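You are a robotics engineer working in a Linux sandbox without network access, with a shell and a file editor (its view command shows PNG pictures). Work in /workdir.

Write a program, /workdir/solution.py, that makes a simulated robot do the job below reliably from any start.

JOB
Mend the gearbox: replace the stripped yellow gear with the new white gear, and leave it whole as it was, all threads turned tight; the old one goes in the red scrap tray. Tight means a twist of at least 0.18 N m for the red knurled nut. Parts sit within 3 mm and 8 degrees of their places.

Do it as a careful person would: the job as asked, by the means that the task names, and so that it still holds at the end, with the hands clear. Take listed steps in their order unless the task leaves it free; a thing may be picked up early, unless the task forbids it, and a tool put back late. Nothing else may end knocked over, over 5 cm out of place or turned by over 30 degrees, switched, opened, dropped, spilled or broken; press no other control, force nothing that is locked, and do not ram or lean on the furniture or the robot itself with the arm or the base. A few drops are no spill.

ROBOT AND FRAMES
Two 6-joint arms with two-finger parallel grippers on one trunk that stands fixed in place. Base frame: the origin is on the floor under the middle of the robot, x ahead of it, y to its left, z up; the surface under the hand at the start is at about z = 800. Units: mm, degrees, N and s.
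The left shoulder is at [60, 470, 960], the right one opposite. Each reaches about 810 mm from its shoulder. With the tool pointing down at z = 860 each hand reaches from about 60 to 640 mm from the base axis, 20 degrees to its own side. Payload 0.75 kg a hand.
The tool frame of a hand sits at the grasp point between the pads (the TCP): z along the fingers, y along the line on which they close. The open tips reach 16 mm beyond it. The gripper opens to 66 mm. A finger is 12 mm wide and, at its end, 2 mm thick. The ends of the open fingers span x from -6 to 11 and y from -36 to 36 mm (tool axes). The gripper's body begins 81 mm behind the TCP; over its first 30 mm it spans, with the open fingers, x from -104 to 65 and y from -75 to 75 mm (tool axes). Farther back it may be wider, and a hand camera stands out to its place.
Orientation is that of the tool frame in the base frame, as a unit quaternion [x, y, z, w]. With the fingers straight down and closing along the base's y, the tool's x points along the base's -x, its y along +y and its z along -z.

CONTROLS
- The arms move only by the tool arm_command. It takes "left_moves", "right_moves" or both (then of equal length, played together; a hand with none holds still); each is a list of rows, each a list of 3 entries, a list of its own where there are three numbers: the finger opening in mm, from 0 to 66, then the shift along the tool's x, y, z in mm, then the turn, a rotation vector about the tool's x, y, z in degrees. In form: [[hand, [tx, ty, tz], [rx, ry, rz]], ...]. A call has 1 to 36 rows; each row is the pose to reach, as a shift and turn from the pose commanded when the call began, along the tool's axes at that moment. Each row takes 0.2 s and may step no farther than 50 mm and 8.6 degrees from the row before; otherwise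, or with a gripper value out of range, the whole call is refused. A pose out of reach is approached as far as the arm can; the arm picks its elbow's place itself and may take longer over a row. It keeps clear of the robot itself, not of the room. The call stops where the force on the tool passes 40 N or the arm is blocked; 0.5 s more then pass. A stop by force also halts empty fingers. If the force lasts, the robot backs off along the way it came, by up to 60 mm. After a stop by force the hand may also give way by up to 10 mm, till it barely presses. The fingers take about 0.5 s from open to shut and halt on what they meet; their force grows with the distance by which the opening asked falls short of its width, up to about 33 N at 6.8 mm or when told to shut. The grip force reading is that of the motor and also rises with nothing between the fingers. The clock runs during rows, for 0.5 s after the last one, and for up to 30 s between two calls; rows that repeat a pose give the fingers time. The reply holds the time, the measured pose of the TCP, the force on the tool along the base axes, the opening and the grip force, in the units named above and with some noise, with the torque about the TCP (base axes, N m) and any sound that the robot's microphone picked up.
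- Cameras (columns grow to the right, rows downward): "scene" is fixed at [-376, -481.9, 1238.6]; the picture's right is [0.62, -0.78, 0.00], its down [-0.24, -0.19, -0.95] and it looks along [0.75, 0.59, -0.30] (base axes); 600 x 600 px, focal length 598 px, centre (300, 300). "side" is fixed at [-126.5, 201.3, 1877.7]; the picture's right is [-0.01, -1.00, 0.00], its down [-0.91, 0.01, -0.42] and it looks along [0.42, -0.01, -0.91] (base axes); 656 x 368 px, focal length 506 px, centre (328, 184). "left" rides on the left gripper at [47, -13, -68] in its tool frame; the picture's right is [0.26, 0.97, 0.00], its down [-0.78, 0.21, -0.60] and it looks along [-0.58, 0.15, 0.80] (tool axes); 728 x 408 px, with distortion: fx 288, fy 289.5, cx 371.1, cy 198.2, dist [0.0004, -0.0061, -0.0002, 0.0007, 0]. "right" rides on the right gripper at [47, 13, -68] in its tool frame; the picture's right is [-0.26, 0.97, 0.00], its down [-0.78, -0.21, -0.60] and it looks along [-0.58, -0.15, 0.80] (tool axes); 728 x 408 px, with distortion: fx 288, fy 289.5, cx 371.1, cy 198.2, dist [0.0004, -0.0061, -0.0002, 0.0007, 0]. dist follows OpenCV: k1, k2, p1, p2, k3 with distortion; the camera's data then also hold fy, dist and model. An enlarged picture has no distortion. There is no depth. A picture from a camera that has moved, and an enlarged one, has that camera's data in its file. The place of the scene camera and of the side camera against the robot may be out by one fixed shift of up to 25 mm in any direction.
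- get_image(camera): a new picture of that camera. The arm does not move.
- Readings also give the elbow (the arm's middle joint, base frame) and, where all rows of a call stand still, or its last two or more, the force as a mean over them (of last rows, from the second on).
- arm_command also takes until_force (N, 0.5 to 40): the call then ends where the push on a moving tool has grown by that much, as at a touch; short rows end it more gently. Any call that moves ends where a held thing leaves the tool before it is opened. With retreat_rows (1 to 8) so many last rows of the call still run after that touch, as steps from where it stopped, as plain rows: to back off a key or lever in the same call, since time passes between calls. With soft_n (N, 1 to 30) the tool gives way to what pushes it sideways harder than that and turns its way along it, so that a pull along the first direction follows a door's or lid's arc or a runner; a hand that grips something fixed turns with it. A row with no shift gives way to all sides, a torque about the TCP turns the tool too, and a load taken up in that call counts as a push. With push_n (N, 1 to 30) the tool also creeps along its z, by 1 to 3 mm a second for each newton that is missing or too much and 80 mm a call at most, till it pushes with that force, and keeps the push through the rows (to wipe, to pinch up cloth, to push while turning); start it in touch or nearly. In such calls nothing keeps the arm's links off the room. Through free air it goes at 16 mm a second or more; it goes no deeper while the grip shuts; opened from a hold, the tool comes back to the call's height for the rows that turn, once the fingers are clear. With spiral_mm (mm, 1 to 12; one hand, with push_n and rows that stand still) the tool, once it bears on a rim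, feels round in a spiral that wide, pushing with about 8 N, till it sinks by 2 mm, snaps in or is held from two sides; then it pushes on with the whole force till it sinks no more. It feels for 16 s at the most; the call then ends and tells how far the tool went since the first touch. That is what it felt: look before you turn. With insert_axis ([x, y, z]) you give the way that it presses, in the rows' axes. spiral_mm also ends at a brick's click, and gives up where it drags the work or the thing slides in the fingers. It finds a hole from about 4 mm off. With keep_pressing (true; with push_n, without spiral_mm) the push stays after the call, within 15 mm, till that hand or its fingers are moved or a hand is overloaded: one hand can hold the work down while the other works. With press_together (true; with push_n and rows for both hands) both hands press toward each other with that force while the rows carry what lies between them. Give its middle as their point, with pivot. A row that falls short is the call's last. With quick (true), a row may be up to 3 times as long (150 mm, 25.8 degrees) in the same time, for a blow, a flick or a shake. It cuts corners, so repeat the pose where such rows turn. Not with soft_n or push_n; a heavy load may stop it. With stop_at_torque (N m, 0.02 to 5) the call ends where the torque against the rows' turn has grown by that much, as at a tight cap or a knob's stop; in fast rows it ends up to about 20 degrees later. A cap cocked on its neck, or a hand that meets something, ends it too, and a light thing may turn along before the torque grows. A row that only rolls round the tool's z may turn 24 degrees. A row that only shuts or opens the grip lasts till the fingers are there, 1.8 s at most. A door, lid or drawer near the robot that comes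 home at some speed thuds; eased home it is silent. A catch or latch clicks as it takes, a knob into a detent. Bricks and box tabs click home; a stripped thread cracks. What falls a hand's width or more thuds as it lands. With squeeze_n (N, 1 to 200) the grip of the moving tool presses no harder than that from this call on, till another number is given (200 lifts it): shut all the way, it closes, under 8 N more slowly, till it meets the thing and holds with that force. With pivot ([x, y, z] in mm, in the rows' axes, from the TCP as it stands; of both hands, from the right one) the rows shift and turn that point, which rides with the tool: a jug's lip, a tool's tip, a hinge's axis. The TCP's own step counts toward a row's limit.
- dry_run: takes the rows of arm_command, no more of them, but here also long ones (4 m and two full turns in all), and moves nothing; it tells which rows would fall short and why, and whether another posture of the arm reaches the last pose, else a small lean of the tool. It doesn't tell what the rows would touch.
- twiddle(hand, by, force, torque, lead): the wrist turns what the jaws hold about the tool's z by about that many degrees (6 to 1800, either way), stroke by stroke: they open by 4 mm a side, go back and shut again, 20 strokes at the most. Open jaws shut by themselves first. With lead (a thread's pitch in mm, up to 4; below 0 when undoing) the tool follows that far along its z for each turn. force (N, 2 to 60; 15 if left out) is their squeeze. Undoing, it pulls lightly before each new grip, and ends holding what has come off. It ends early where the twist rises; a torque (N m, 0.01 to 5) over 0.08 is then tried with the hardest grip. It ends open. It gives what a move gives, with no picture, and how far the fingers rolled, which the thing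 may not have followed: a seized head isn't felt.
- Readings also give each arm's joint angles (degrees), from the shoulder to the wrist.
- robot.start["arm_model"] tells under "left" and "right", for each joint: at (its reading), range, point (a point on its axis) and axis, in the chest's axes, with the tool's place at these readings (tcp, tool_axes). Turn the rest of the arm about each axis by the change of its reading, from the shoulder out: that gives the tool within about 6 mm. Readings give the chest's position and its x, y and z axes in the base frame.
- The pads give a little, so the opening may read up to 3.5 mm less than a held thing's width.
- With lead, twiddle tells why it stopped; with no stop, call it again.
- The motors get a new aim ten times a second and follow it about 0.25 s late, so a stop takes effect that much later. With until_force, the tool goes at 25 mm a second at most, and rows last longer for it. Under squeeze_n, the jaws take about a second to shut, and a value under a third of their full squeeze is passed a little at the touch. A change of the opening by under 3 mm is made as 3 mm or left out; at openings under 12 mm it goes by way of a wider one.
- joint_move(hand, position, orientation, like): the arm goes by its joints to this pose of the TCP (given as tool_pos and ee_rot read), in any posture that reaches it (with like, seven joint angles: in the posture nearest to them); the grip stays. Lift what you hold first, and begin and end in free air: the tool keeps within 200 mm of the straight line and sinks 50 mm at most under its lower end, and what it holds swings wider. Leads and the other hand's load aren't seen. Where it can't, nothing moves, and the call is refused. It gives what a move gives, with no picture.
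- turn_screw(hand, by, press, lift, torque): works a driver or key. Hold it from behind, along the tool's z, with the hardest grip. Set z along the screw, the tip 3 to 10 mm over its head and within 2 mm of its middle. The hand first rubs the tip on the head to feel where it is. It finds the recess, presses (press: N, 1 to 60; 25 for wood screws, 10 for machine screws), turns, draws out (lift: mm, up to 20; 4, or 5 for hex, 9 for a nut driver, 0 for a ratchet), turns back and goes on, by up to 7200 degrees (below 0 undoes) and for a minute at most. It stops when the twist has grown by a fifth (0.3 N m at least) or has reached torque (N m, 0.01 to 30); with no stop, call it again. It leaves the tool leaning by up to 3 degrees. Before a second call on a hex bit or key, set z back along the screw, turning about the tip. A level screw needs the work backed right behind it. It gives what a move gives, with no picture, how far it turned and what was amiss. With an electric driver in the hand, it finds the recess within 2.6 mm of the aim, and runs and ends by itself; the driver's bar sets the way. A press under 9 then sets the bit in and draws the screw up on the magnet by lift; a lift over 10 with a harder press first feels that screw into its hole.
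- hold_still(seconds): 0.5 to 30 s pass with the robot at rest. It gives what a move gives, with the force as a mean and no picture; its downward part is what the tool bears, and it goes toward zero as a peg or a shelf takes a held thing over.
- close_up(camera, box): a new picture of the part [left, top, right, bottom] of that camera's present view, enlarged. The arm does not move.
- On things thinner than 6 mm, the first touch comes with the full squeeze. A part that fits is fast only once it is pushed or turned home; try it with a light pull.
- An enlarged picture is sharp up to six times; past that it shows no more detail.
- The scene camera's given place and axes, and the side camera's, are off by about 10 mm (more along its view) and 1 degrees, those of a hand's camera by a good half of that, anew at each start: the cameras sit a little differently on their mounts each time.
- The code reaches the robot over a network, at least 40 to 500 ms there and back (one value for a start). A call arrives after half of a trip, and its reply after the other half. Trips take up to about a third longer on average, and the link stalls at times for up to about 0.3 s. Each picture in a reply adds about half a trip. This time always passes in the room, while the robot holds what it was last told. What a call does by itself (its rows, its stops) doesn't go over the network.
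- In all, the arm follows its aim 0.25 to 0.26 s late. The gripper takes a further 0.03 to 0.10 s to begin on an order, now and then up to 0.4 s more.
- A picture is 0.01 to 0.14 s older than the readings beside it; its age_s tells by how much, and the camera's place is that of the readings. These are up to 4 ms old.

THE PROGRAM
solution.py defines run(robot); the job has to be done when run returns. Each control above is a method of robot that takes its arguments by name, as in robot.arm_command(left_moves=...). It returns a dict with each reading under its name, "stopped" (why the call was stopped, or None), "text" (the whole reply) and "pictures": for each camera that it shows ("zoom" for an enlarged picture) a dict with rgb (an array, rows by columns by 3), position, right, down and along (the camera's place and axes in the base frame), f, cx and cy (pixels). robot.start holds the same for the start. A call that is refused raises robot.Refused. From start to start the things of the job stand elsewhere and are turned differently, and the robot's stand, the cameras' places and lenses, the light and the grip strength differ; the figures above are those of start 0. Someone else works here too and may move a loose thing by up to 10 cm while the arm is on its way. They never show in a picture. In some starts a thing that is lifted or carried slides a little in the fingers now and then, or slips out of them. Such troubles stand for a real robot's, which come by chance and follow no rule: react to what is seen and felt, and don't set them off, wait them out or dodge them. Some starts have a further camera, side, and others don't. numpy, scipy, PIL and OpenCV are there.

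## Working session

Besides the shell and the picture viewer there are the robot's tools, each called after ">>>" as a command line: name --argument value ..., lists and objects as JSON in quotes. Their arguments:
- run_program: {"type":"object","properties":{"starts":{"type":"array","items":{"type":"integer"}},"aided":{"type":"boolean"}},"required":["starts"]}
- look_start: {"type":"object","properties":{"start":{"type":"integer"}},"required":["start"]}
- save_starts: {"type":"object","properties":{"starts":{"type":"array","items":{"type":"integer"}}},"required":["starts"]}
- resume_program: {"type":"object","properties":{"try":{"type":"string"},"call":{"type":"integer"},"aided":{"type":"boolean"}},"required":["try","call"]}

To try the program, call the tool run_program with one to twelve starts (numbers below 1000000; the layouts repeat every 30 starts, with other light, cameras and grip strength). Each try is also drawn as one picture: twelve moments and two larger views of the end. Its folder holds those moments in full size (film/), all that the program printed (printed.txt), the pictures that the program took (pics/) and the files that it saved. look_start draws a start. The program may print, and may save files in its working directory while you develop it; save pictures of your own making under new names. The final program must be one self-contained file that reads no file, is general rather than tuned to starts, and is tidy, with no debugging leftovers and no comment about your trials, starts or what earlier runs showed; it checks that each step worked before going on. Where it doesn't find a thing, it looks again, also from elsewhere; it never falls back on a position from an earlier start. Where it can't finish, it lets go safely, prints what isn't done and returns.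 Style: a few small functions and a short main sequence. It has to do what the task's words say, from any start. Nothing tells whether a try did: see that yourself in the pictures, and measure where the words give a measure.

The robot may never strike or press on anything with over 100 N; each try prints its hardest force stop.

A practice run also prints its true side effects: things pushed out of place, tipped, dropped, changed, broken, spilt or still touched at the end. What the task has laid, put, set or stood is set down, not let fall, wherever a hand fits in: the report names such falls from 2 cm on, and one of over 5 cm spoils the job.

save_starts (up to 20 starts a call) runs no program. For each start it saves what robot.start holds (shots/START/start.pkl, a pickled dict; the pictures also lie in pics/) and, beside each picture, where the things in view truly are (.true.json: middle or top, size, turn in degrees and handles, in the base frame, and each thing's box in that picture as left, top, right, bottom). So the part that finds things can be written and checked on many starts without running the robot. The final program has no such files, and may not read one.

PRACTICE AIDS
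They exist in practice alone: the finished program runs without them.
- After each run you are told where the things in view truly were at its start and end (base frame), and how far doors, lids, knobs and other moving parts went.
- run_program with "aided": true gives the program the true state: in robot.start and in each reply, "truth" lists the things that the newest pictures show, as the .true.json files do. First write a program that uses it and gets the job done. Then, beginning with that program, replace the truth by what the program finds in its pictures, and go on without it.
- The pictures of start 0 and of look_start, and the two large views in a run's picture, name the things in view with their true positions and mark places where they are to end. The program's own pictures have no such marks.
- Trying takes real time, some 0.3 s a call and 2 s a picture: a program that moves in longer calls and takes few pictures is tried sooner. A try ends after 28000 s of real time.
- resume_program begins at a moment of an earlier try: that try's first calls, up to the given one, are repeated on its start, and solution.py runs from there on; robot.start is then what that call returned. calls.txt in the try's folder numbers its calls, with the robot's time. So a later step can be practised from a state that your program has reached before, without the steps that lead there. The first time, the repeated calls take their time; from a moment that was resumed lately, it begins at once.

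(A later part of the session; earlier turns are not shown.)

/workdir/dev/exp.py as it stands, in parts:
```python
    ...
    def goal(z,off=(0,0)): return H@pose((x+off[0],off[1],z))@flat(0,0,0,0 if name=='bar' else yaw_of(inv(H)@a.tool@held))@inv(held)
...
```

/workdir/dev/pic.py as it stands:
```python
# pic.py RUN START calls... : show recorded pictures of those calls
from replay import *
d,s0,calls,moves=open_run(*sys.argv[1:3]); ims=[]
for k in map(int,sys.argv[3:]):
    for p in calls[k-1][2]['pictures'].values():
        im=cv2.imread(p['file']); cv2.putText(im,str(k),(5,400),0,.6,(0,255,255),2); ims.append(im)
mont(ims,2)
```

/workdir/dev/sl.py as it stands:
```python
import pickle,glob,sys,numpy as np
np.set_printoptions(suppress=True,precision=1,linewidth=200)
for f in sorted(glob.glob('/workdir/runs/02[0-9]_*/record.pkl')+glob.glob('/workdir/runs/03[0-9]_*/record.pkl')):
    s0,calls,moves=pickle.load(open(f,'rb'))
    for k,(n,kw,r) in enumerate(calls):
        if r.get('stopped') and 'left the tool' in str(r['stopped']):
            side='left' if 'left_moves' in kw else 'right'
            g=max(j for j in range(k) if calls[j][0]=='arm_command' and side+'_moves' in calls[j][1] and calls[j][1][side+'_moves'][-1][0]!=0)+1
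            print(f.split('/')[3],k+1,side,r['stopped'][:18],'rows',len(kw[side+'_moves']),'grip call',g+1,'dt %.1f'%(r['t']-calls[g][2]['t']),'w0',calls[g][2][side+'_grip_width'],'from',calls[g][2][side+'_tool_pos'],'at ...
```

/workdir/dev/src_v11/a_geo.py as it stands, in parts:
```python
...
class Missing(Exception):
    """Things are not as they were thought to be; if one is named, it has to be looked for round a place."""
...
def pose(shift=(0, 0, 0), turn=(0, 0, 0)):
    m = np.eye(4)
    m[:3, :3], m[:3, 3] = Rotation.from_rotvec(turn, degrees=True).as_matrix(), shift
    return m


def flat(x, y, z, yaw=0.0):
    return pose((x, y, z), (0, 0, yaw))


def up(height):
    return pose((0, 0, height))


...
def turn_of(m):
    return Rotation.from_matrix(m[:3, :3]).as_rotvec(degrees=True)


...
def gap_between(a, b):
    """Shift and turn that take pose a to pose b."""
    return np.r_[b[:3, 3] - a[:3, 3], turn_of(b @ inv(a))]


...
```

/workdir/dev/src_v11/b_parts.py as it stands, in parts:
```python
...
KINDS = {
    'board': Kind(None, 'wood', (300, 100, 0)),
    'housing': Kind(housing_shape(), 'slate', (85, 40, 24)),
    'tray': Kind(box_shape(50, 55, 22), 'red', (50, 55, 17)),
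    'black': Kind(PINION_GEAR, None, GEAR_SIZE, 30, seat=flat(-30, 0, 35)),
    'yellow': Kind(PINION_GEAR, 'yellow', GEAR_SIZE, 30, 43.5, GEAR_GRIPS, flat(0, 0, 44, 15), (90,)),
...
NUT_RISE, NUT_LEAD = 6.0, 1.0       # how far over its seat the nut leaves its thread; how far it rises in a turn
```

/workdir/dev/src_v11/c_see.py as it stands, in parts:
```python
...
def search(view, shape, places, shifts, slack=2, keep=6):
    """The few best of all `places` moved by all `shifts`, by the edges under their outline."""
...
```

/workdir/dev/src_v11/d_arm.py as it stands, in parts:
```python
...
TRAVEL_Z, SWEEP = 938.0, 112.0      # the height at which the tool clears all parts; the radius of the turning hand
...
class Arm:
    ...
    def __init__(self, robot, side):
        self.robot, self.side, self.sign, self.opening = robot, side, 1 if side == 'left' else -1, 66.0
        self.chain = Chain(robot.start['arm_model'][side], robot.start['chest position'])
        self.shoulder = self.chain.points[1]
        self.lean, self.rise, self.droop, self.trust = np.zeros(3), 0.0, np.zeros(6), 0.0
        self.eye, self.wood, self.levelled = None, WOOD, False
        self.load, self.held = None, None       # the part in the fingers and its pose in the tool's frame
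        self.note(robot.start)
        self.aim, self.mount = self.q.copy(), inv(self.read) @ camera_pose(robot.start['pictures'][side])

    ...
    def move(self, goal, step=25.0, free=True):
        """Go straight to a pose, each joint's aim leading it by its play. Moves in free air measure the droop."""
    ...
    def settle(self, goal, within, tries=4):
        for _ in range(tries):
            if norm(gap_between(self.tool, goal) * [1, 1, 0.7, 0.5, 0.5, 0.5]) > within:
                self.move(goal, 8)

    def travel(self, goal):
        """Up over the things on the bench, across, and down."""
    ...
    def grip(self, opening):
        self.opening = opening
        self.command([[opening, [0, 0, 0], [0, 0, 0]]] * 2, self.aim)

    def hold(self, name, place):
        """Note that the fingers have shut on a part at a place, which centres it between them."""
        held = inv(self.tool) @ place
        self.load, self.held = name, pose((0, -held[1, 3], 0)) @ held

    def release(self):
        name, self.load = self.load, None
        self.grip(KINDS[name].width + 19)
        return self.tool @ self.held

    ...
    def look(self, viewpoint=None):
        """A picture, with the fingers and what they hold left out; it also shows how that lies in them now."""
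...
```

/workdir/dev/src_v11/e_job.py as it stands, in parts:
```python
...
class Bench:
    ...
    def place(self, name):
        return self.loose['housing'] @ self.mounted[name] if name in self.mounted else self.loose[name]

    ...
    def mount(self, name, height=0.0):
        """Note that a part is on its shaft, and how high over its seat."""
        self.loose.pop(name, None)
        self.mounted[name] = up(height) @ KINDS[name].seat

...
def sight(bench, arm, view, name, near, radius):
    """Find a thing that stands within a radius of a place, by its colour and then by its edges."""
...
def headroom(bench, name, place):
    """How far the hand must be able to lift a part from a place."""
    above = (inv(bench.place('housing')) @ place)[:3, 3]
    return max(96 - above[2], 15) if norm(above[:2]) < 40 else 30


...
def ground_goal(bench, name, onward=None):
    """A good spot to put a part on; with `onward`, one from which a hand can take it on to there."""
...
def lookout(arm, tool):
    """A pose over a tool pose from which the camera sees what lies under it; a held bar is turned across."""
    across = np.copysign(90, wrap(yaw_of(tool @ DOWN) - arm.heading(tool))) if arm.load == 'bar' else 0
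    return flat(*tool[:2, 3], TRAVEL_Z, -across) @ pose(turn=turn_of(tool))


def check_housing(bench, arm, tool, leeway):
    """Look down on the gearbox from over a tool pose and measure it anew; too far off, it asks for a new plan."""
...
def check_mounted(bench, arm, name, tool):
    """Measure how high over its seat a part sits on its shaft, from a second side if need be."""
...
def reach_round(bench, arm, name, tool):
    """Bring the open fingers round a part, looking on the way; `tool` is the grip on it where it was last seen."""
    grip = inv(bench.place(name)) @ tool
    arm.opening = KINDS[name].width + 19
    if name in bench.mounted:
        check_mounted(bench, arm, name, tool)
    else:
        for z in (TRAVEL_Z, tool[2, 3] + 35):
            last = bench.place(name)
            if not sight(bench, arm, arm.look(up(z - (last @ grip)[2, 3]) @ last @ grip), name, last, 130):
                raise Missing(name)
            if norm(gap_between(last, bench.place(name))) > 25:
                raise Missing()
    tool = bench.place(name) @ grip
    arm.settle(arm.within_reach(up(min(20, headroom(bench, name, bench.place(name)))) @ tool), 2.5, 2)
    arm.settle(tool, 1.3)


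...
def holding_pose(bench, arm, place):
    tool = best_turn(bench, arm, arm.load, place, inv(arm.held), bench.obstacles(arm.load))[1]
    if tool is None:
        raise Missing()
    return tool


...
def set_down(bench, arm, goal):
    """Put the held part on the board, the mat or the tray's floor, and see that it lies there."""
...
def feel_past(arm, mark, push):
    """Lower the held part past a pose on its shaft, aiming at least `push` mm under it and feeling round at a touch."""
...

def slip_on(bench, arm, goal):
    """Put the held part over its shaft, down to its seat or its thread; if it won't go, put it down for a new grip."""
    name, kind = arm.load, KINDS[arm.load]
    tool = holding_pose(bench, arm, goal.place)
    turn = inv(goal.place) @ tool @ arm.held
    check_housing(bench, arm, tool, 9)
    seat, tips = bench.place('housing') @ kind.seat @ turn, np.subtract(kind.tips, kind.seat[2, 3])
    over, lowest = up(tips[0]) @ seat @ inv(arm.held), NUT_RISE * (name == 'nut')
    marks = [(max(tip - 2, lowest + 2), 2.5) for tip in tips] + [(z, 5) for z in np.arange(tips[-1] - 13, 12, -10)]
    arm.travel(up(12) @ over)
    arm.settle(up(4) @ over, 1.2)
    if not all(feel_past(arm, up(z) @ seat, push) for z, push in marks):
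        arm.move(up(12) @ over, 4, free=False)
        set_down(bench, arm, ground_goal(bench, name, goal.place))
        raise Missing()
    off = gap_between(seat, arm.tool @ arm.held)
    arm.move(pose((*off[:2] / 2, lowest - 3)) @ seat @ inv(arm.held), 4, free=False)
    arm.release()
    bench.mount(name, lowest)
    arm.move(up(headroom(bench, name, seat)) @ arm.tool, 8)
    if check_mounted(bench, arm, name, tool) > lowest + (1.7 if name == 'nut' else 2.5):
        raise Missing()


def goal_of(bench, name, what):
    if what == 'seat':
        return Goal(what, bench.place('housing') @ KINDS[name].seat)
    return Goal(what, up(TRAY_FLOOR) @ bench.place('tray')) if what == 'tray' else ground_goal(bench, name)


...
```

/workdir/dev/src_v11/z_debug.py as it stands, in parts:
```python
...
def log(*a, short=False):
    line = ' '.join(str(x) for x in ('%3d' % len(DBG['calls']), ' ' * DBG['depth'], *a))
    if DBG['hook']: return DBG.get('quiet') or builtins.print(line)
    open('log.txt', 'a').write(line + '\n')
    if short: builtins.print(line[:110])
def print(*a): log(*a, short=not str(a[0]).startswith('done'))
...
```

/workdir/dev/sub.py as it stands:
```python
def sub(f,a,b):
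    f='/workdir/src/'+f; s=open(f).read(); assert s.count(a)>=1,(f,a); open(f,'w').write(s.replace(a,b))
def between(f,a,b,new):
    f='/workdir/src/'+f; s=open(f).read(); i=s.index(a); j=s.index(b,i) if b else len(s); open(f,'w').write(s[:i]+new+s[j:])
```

```bash
cd /workdir && export OMP_NUM_THREADS=1 && python3 dev/sl.py 2>&1 | grep -v "^026" | cut -c1-200; for s in 144:324 149:125 150:240 170:141; do echo == $s; awk -v k=${s#*:} '$1>=k-8 && $1<=k+1' runs/029_start${s%:*}/log.txt | grep -E "held|take|release|MISSING|set_down|slip_on|move err" | cut -c1-150; done
```

```text
021_start1 170 right stopped in row 7 ( rows 15 grip call 169 dt 2.7 w0 43.4 from [396.2, 52.2, 868.8] at [396.2, 50.4, 892.5]
021_start1 612 left stopped in row 4 ( rows 4 grip call 590 dt 32.9 w0 25.3 from [394.3, 50.6, 911.9] at [382.1, 37.4, 912.1]
021_start11 741 right stopped in row 4 ( rows 4 grip call 711 dt 49.9 w0 25.9 from [391.8, -73.7, 909.8] at [405.0, -84.4, 910.1]
021_start3 130 left stopped in row 7 ( rows 13 grip call 129 dt 2.2 w0 43.4 from [407.5, 17.2, 879.2] at [407.1, 18.1, 900.9]
021_start6 264 right stopped in row 5 ( rows 8 grip call 193 dt 191.4 w0 43.6 from [305.3, -183.3, 871.1] at [307.7, -43.4, 1015.2]
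023_start22 114 right stopped in row 7 ( rows 18 grip call 110 dt 8.7 w0 21.8 from [342.5, -82.1, 897.1] at [359.1, -201.9, 938.3]
024_start20 43 left stopped in row 5 ( rows 6 grip call 43 dt 0.0 w0 39.1 from [399.5, 8.3, 907.6] at [399.5, 8.3, 907.6]
029_start144 324 right stopped in row 8 ( rows 10 grip call 323 dt 2.7 w0 21.6 from [471.1, -403.9, 817.6] at [470.7, -403.0, 847.6]
029_start149 125 left stopped in row 7 ( rows 10 grip call 117 dt 19.3 w0 21.8 from [322.6, -26.1, 900.9] at [343.7, 173.6, 859.5]
029_start150 240 right stopped in row 6 ( rows 10 grip call 239 dt 2.3 w0 21.8 from [298.8, 28.2, 827.8] at [298.0, 25.8, 848.4]
029_start170 141 right stopped in row 11  rows 13 grip call 140 dt 3.2 w0 43.5 from [387.3, -18.7, 878.7] at [388.1, -22.4, 919.1]
== 144:324
316  take bar right tool (471.6 -404.4 817.8 y-91.7 t0.0) 
324   STOPPED stopped in row 8 (right hand): the held thing left the tool; the commanded pose is now the measured one
324   MISSING bar [('send', 562), ('command', 555)]
== 149:125
118   move err [-0.2 -0.  -3.6  0.2  0.2 -0.1] F[  5.8 -10.2  -0.3] M-0.04 w21.8 slack 22
120  take -> F[ 5.1 -9.7 -0.2] M-0.01 w21.8
120  set_down bar ground (342.0 174.0 809.0 y-0.0 t0.0)
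123   held bar (2.6 -0.1 17.7 y179.8 t5.0) change [-0.8 -0.1  0.2  0.   0.2 -0.1]
125   STOPPED stopped in row 7 (left hand): the held thing left the tool; the commanded pose is now the measured one
125   MISSING bar [('send', 562), ('command', 555)]
== 150:240
232  take bar right tool (299.0 27.6 826.3 y-90.6 t0.0) 
240   STOPPED stopped in row 6 (right hand): the held thing left the tool; the commanded pose is now the measured one
240   MISSING bar [('send', 562), ('command', 555)]
== 170:141
141   STOPPED stopped in row 11 (right hand): the held thing left the tool; the commanded pose is now the measured one
141   MISSING blue [('send', 562), ('command', 555)]
141  take blue right tool (387.4 -19.4 878.5 y-94.3 t0.0) 
```

```bash
cd /workdir && for d in runs/026_*; do echo "== $d $(grep -c 'done:' $d/log.txt) $(grep -h 'stopped:' $d/log.txt | cut -c1-90)"; grep -E "DROP|hunt ->" $d/log.txt | cut -c1-130; done; ls runs/029_start170 runs/029_start170/film
```

```text
== runs/026_start55 11 566  stopped: it does not work, try after try. Not done: tighten the nut
110   DROP nut (361.1 -84.2 917.3 y175.2 t0.9)
132  hunt -> (508.3 -103.2 797.0 y174.0 t0.0)T(511 -102 800 y-155 t180 @132)
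153   DROP nut (440.6 -134.2 840.6 y-147.9 t0.3)
161  hunt -> (437.7 -133.4 805.9 y-147.5 t0.0)T(441 -132 809 y-115 t180 @161)
174   DROP nut (438.8 -138.6 913.4 y-148.1 t0.6)
182  hunt -> (436.8 -137.3 804.3 y-147.5 t0.0)T(440 -136 809 y-116 t180 @182)
== runs/026_start60 4 193  stopped: it does not work, try after try. Not done: put the bar aside; put the blue g
125   DROP bar (306.6 21.5 919.7 y-171.7 t0.3)
134  hunt -> (322.1 -2.3 807.9 y-141.5 t0.0)T(322 -4 809 y-141 t0 @134)
== runs/026_start62 11 
 95   DROP nut (358.9 -96.7 916.4 y-88.1 t0.7)
111   DROP nut (282.4 -153.3 831.8 y-178.1 t0.4)
119  hunt -> (285.3 -153.8 809.2 y177.3 t0.0)T(287 -156 809 y-34 t0 @119)
218   DROP white (313.4 115.3 914.2 y4.0 t2.2)
226  hunt -> (312.6 137.9 809.0 y-2.2 t0.0)T(308 133 809 y43 t0 @226)
== runs/026_start65 1  45  stopped: the housing cannot be found. Not done: find the parts; undo the nut; put the
== runs/026_start66 11 
157   DROP yellow (316.2 -201.2 1004.3 y-145.9 t0.3)
164  hunt -> (507.9 24.8 808.1 y-146.7 t0.0)T(511 22 806 y138 t2 @164)
178  DROP yellow (486.9 3.9 937.3 y-146.4 t0.3)
189  hunt -> (500.9 19.0 807.3 y-147.6 t0.0)T(500 14 806 y138 t2 @189)
206  DROP yellow (352.3 -132.7 1002.3 y-159.1 t13.7)
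214  hunt -> (402.4 -83.7 808.4 y-149.4 t0.0)T(403 -87 809 y135 t0 @214)
== runs/026_start68 6 276  stopped: the yellow cannot be found. Not done: scrap the yellow gear; fit the white g
157  DROP yellow (363.7 -66.1 1001.9 y-116.7 t0.5)
== runs/026_start69 10 574  stopped: the nut cannot be found. Not done: put the nut on; tighten the nut
118   DROP bar (396.3 -44.4 914.4 y-89.8 t1.1)
207   DROP white (332.9 136.1 909.1 y12.7 t0.3)
215  hunt -> (325.9 137.1 803.3 y12.0 t0.0)T(334 141 809 y-152 t0 @215)
324   DROP nut (399.5 -44.2 915.6 y150.0 t0.5)
361  hunt -> (332.3 -126.0 805.9 y-87.3 t0.0)T(338 -131 809 y110 t180 @361)
== runs/026_start71 3 292  stopped: the nut cannot be found. Not done: put the nut aside; put the bar aside; put
 96   DROP nut (381.5 -136.6 914.1 y-125.3 t0.0)
== runs/026_start74 11 
143   DROP blue (380.2 -383.3 874.3 y-92.3 t0.7)
151  hunt -> (381.7 -379.3 800.2 y-94.5 t0.0)T(381 -378 800 y-109 t0 @151)
164  hunt -> (410.9 -444.3 800.3 y-94.2 t0.0)T(410 -444 800 y-109 t0 @164)
287   DROP bar (268.1 159.1 878.7 y-92.3 t0.3)
294  hunt -> (265.6 158.6 809.2 y-92.6 t0.0)T(267 156 809 y-93 t0 @294)
== runs/026_start76 11 
162   DROP yellow (388.2 -59.9 902.1 y-103.2 t0.9)
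== runs/026_start78 11 
124   DROP bar (382.6 151.2 921.8 y-41.8 t0.2)
131  hunt -> (499.0 160.1 806.9 y-20.3 t0.0)T(468 168 809 y-20 t180 @131)
173   DROP blue (456.1 -75.6 882.2 y-60.8 t0.5)
181  hunt -> (455.4 -77.3 806.4 y-61.3 t0.0)T(456 -71 809 y-77 t0 @181)
246   DROP white (318.1 237.5 900.3 y12.3 t0.1)
254  hunt -> (319.4 237.2 807.6 y12.4 t0.0)T(317 233 809 y147 t0 @254)
== runs/026_start83 7 368  stopped: the white cannot be found. Not done: fit the white gear; refit the blue gear
107   DROP nut (265.6 160.3 877.9 y150.3 t0.4)
114  hunt -> (266.6 159.6 808.7 y150.1 t0.0)T(270 159 809 y-78 t0 @114)
161   DROP blue (257.7 -49.0 920.7 y101.6 t0.4)
171  hunt -> (273.3 -45.0 809.6 y98.0 t0.0)T(266 -44 809 y104 t0 @171)
230   DROP white (299.3 148.6 920.1 y89.2 t0.9)
runs/029_start170:
calls.txt
film
film.png
log.txt
pics
printed.txt
record.pkl
solution.py

runs/029_start170/film:
00_0s.png
01_44s.png
02_96s.png
03_142s.png
04_185s.png
05_233s.png
06_324s.png
07_415s.png
08_515s.png
09_638s.png
10_831s.png
11_1010s.png
```

```bash
cd /workdir && python3 - <<'E'
import glob,re,numpy as np
for f in sorted(glob.glob('runs/02[3-9]_*/log.txt')):
    L=open(f).read().split('\n'); ctx=''
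    for i,l in enumerate(L):
        if re.search(r'(slip_on|set_down|lift_nut) ',l) and '->' not in l: ctx=l.split()[1]
        m=re.search(r'held (\w+) (\(.*\)) change \[(.*)\]',l)
        if m:
            c=np.array(re.findall(r'-?\d+\.?\d*',m[3]),float)
            if np.linalg.norm(c[:3])>3 or np.linalg.norm(c[3:5])>6:
                nx=next((x for x in L[i+1:] if 'MISSING' in x or 'done:' in x),'')
                print(f[5:-8],l.split()[0],ctx,m[1],m[2],c[:5],'|',' '.join(nx.split()[:4])[:50])
E
```

```text
023_start15 159 set_down yellow (6.9 0.1 21.8 y-31.3 t19.3) [ 2.3  0.2  3.3  0.2 -0.7] | 169 done: scrap the
024_start13 163 set_down yellow (5.6 0.0 22.3 y-31.9 t21.2) [1.3 0.  4.1 0.1 6.1] | 169 done: scrap the
024_start24 116 set_down bar (3.3 0.0 18.6 y0.1 t0.3) [ 1.1  0.   2.8 -0.1 -0.2] | 122 done: put the
025_start31 228 slip_on blue (3.2 0.1 21.6 y160.6 t0.1) [ 0.   0.1  4.  -0.1 -0. ] | 237 done: refit the
025_start54 100 set_down nut (0.6 0.0 25.1 y118.0 t2.7) [ 0.3  0.   3.4 -0.   2.7] | 106 done: put the
025_start54 118 set_down bar (2.9 -0.2 21.1 y0.1 t0.5) [ 0.  -0.2  3.  -0.  -0.4] | 124 done: put the
025_start54 195 set_down white (3.6 0.2 20.1 y120.2 t0.5) [-0.3  0.2  3.1 -0.6 -0.3] | 239 done: fit the
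025_start55 108 set_down nut (0.9 -0.1 25.7 y148.1 t2.8) [ 0.4  0.   3.5 -0.1  2.4] | 114 done: put the
026_start62 151 set_down bar (2.4 -0.2 21.2 y-0.0 t0.3) [-0.9 -0.2  3.7 -0.  -0.3] | 157 done: put the
027_start105 119 set_down bar (2.3 0.0 20.4 y180.0 t0.2) [-0.4  0.   3.6  0.  -0. ] | 125 done: put the
027_start107 299 slip_on bar (2.0 -0.0 19.7 y179.7 t0.3) [ 0.3 -0.   3.   0.  -0.2] | 299 MISSING None [('slip_on',
027_start95 125 set_down bar (3.6 -0.0 20.8 y0.1 t0.4) [ 1.3 -0.   4.6 -0.1  0.5] | 131 done: put the
029_start144 342 slip_on bar (3.3 -0.0 20.4 y0.3 t0.6) [ 0.1 -0.   3.1  0.  -0.6] | 351 done: refit the
029_start145 121 set_down bar (2.4 0.1 20.2 y-179.9 t0.3) [-0.9  0.1  3.2  0.  -0.2] | 127 done: put the
029_start145 268 slip_on bar (3.0 -0.0 21.1 y-180.0 t1.0) [ 0.4 -0.   3.6  0.  -0.8] | 278 done: refit the
029_start170 122 set_down bar (4.0 -0.0 22.7 y-180.0 t5.1) [ 0.2 -0.   4.4  0.  -0.1] | 128 done: put the
029_start170 294 slip_on nut (2.3 0.1 27.9 y58.3 t8.8) [ 1.6  0.1  6.2 -0.5  3.9] | 306 MISSING nut [('slip_on',
```

```bash
cd /workdir && grep -n "take white" runs/029_start144/log.txt | head; awk '$1>=178 && $1<=205' runs/029_start144/log.txt | cut -c1-170 | head -50
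```

```text
126:159  take white left tool (426.0 213.0 825.5 y90.0 t0.0) 
141:184  take white right tool (369.0 83.1 830.8 y-106.8 t15.0) 
151:199  take white right tool (369.7 84.0 830.7 y-106.5 t15.0) 
163:214  take white right tool (369.6 83.9 830.7 y-106.5 t15.0) 
173:229  take white right tool (369.4 84.0 830.9 y-106.5 t15.0) 
183:244  take white right tool (369.4 84.2 830.6 y-106.5 t15.0) 
178   find -> white 0.90 (368.0 86.9 923.4 y-1.8 t0.6) d[0.4 0.5 0.3]
178   held white (4.3 0.1 16.3 y89.8 t0.3) change [ 0.7  0.1 -0.2  0.   0.3  0.1]
180   move err [ 1.2 -1.7  9.4 -0.4 -0.4  0.1] F[-0.3  1.7  9.9] M-0.04 w42.1 slack 93
181   release -> (373.7 81.2 814.5 y-31.9 t1.7)
183   spots grey 1.28[368  82   0]
184   find -> white 0.94 (369.0 83.3 813.9 y-1.8 t0.3) d[1.  1.3 4.7]
184  take white right tool (369.0 83.1 830.8 y-106.8 t15.0) 
189   spots grey 0.65[284 150   0] 0.50[362  70   0]
190   find -> white 0.10 (281.6 144.3 805.3 y-21.4 t0.1) d[-2.4 -5.7 -8.6]
190   MISSING white [('take', 1024), ('reach_round', 1014)]
190  hunt white
195   candidates -> white 1.29[372  86   0]
198   spots grey 1.26[370  84   0]
199   find -> white 0.93 (369.7 84.2 813.8 y-31.5 t0.4) d[-0.3  0.2  4.8]
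199   look_at -> white True (369.7 84.2 813.8 y-31.5 t0.0) 
199  hunt -> (369.7 84.2 813.8 y-31.5 t0.0)
199  take white right tool (369.7 84.0 830.7 y-106.5 t15.0) 
202   move err [ -0.2   6.  -14.8  -1.6   0.2  -0.5] F[ 7.9 13.3  4.7] M0.03 w62.8 slack 2
204   spots grey 0.61[284 154   0] 0.40[362  70   0]
205   find -> white 0.11 (281.5 148.8 804.0 y-24.1 t0.2) d[-2.5 -5.2 -9.8]
205   MISSING white [('take', 1024), ('reach_round', 1014)]
205  hunt white
```

```bash
cd /workdir && export OMP_NUM_THREADS=1 && awk '$1>=157 && $1<=180' runs/029_start144/log.txt | grep -v "find ->" | cut -c1-170; python3 dev/pic.py 29 144 184 189 204 249
```

```text
158   spots yellow 0.96[ 444 -242    0]
159  done: scrap the yellow gear
159  take white left tool (426.0 213.0 825.5 y90.0 t0.0) 
164   spots grey 1.29[418 204   0]
168   spots grey 1.26[420 206   0] 0.64[298 228   0]
172   reach_round -> part (419.0 206.6 814.3 y-12.6 t0.0) tool (417.6 203.6 830.8 y77.1 t0.2) 
174   move err [-1.1  0.5 -1.  -0.   0.   0.2] F[-0.3  0.8 -2.1] M0.07 w42.1 slack 133
174  take -> F[-0.3  0.8 -2.1] M0.07 w42.1
174  set_down white ground (368.3 86.1 809.0 y88.0 t0.0)
178   held white (4.3 0.1 16.3 y89.8 t0.3) change [ 0.7  0.1 -0.2  0.   0.3  0.1]
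180   move err [ 1.2 -1.7  9.4 -0.4 -0.4  0.1] F[-0.3  1.7  9.9] M-0.04 w42.1 slack 93
```

View /workdir/view/a.png

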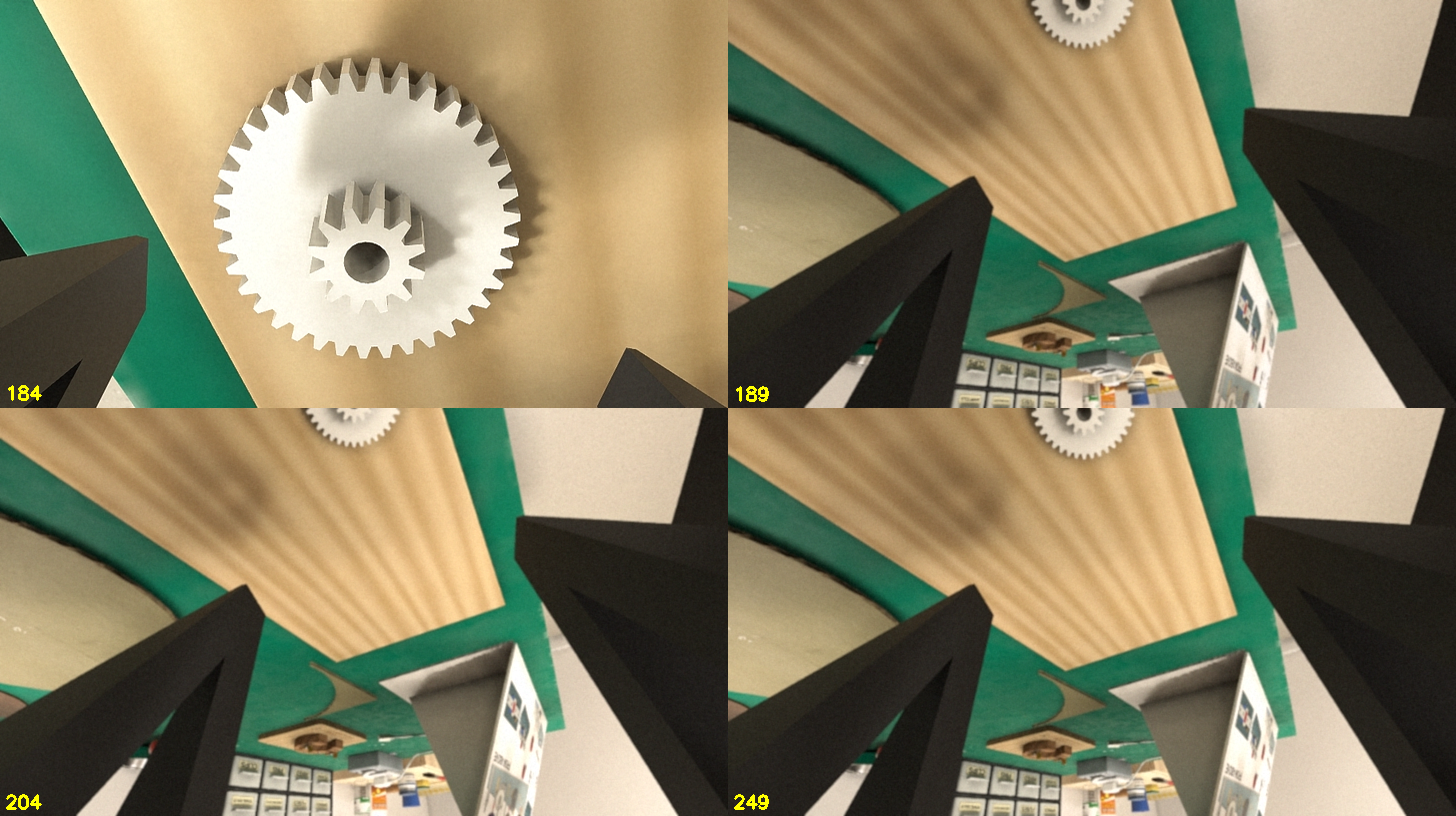

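```bash
cd /workdir && python3 - <<'E'
import sys; sys.path.insert(0,'dev')
from sub import *
sub('e_job.py','''    """A pose over a tool pose from which the camera sees what lies under it; a held bar is turned across."""''','''    """A pose back along a tool pose's axis, from which the camera sees what lies there; a held bar is turned across."""''')
sub('e_job.py','''    return flat(*tool[:2, 3], TRAVEL_Z, -across) @ pose(turn=turn_of(tool))''','''    return flat(*tool[:3, 3], -across) @ pose(turn=turn_of(tool)) @ up((TRAVEL_Z - tool[2, 3]) / tool[2, 2])''')
sub('e_job.py','''        for z in (TRAVEL_Z, tool[2, 3] + 35):
            last = bench.place(name)
            if not sight(bench, arm, arm.look(up(z - (last @ grip)[2, 3]) @ last @ grip), name, last, 130):
''','''        for near in (False, True):
            last = bench.place(name)
            if not sight(bench, arm, arm.look(up(35) @ last @ grip if near else lookout(arm, last @ grip)), name, last, 130):
''')
between('e_job.py','def slip_on(','def goal_of(','''def lower_on(arm, seat, lowest):
    """Lower the held part over the tips of its shafts and on down to a height; tells whether it went."""
    kind, hand = KINDS[arm.load], seat @ inv(arm.held)
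    tips = np.subtract(kind.tips, kind.seat[2, 3])
    marks = [(max(tip - 2, lowest + 2), 2.5) for tip in tips] + [(z, 5) for z in np.arange(tips[-1] - 13, 12, -10)]
    arm.travel(up(tips[0] + 12) @ hand)
    arm.settle(up(tips[0] + 4) @ hand, 1.2)
    if not all(feel_past(arm, up(z) @ seat, push) for z, push in marks):
        arm.move(up(tips[0] + 12) @ hand, 4, free=False)
        return False
    arm.move(pose((*gap_between(hand, arm.tool)[:2] / 2, lowest - 3)) @ hand, 4, free=False)
    return True


def slip_on(bench, arm, goal):
    """Put the held part on its shaft, down to its seat or thread; if it has slid or won't go, put it down for a new grip."""
    name, lowest = arm.load, NUT_RISE * (arm.load == 'nut')
    tool = holding_pose(bench, arm, goal.place)
    turn = inv(goal.place) @ tool @ arm.held
    check_housing(bench, arm, tool, 9)
    seat = bench.place('housing') @ KINDS[name].seat @ turn
    if norm(gap_between(arm.gripped, arm.held)[:3]) > 4.5 or not lower_on(arm, seat, lowest):
        set_down(bench, arm, ground_goal(bench, name, goal.place))
        raise Missing()
    arm.release()
    bench.mount(name, lowest)
    arm.move(up(headroom(bench, name, seat)) @ arm.tool, 8)
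    if check_mounted(bench, arm, name, tool) > lowest + (1.7 if name == 'nut' else 2.5):
        raise Missing()


''')
sub('d_arm.py','''        self.load, self.held = None, None       # the part in the fingers and its pose in the tool's frame
''','''        self.load = self.gripped = self.held = None     # the part in the fingers; its first and present pose in them
''')
sub('d_arm.py','''        self.load, self.held = name, pose((0, -held[1, 3], 0)) @ held
''','''        self.load, self.held = name, pose((0, -held[1, 3], 0)) @ held
        self.gripped = self.held
''')
E
cat dev/sub.py; grep -n "def goal_of" -B3 src/e_job.py; sh mk.sh
```

```text
def sub(f,a,b):
    f='/workdir/src/'+f; s=open(f).read(); assert s.count(a)>=1,(f,a); open(f,'w').write(s.replace(a,b))
def between(f,a,b,new):
    f='/workdir/src/'+f; s=open(f).read(); i=s.index(a); j=s.index(b,i) if b else len(s); open(f,'w').write(s[:i]+new+s[j:])
416-        raise Missing()
417-
418-
419:def goal_of(bench, name, what):
1382 solution.py
```

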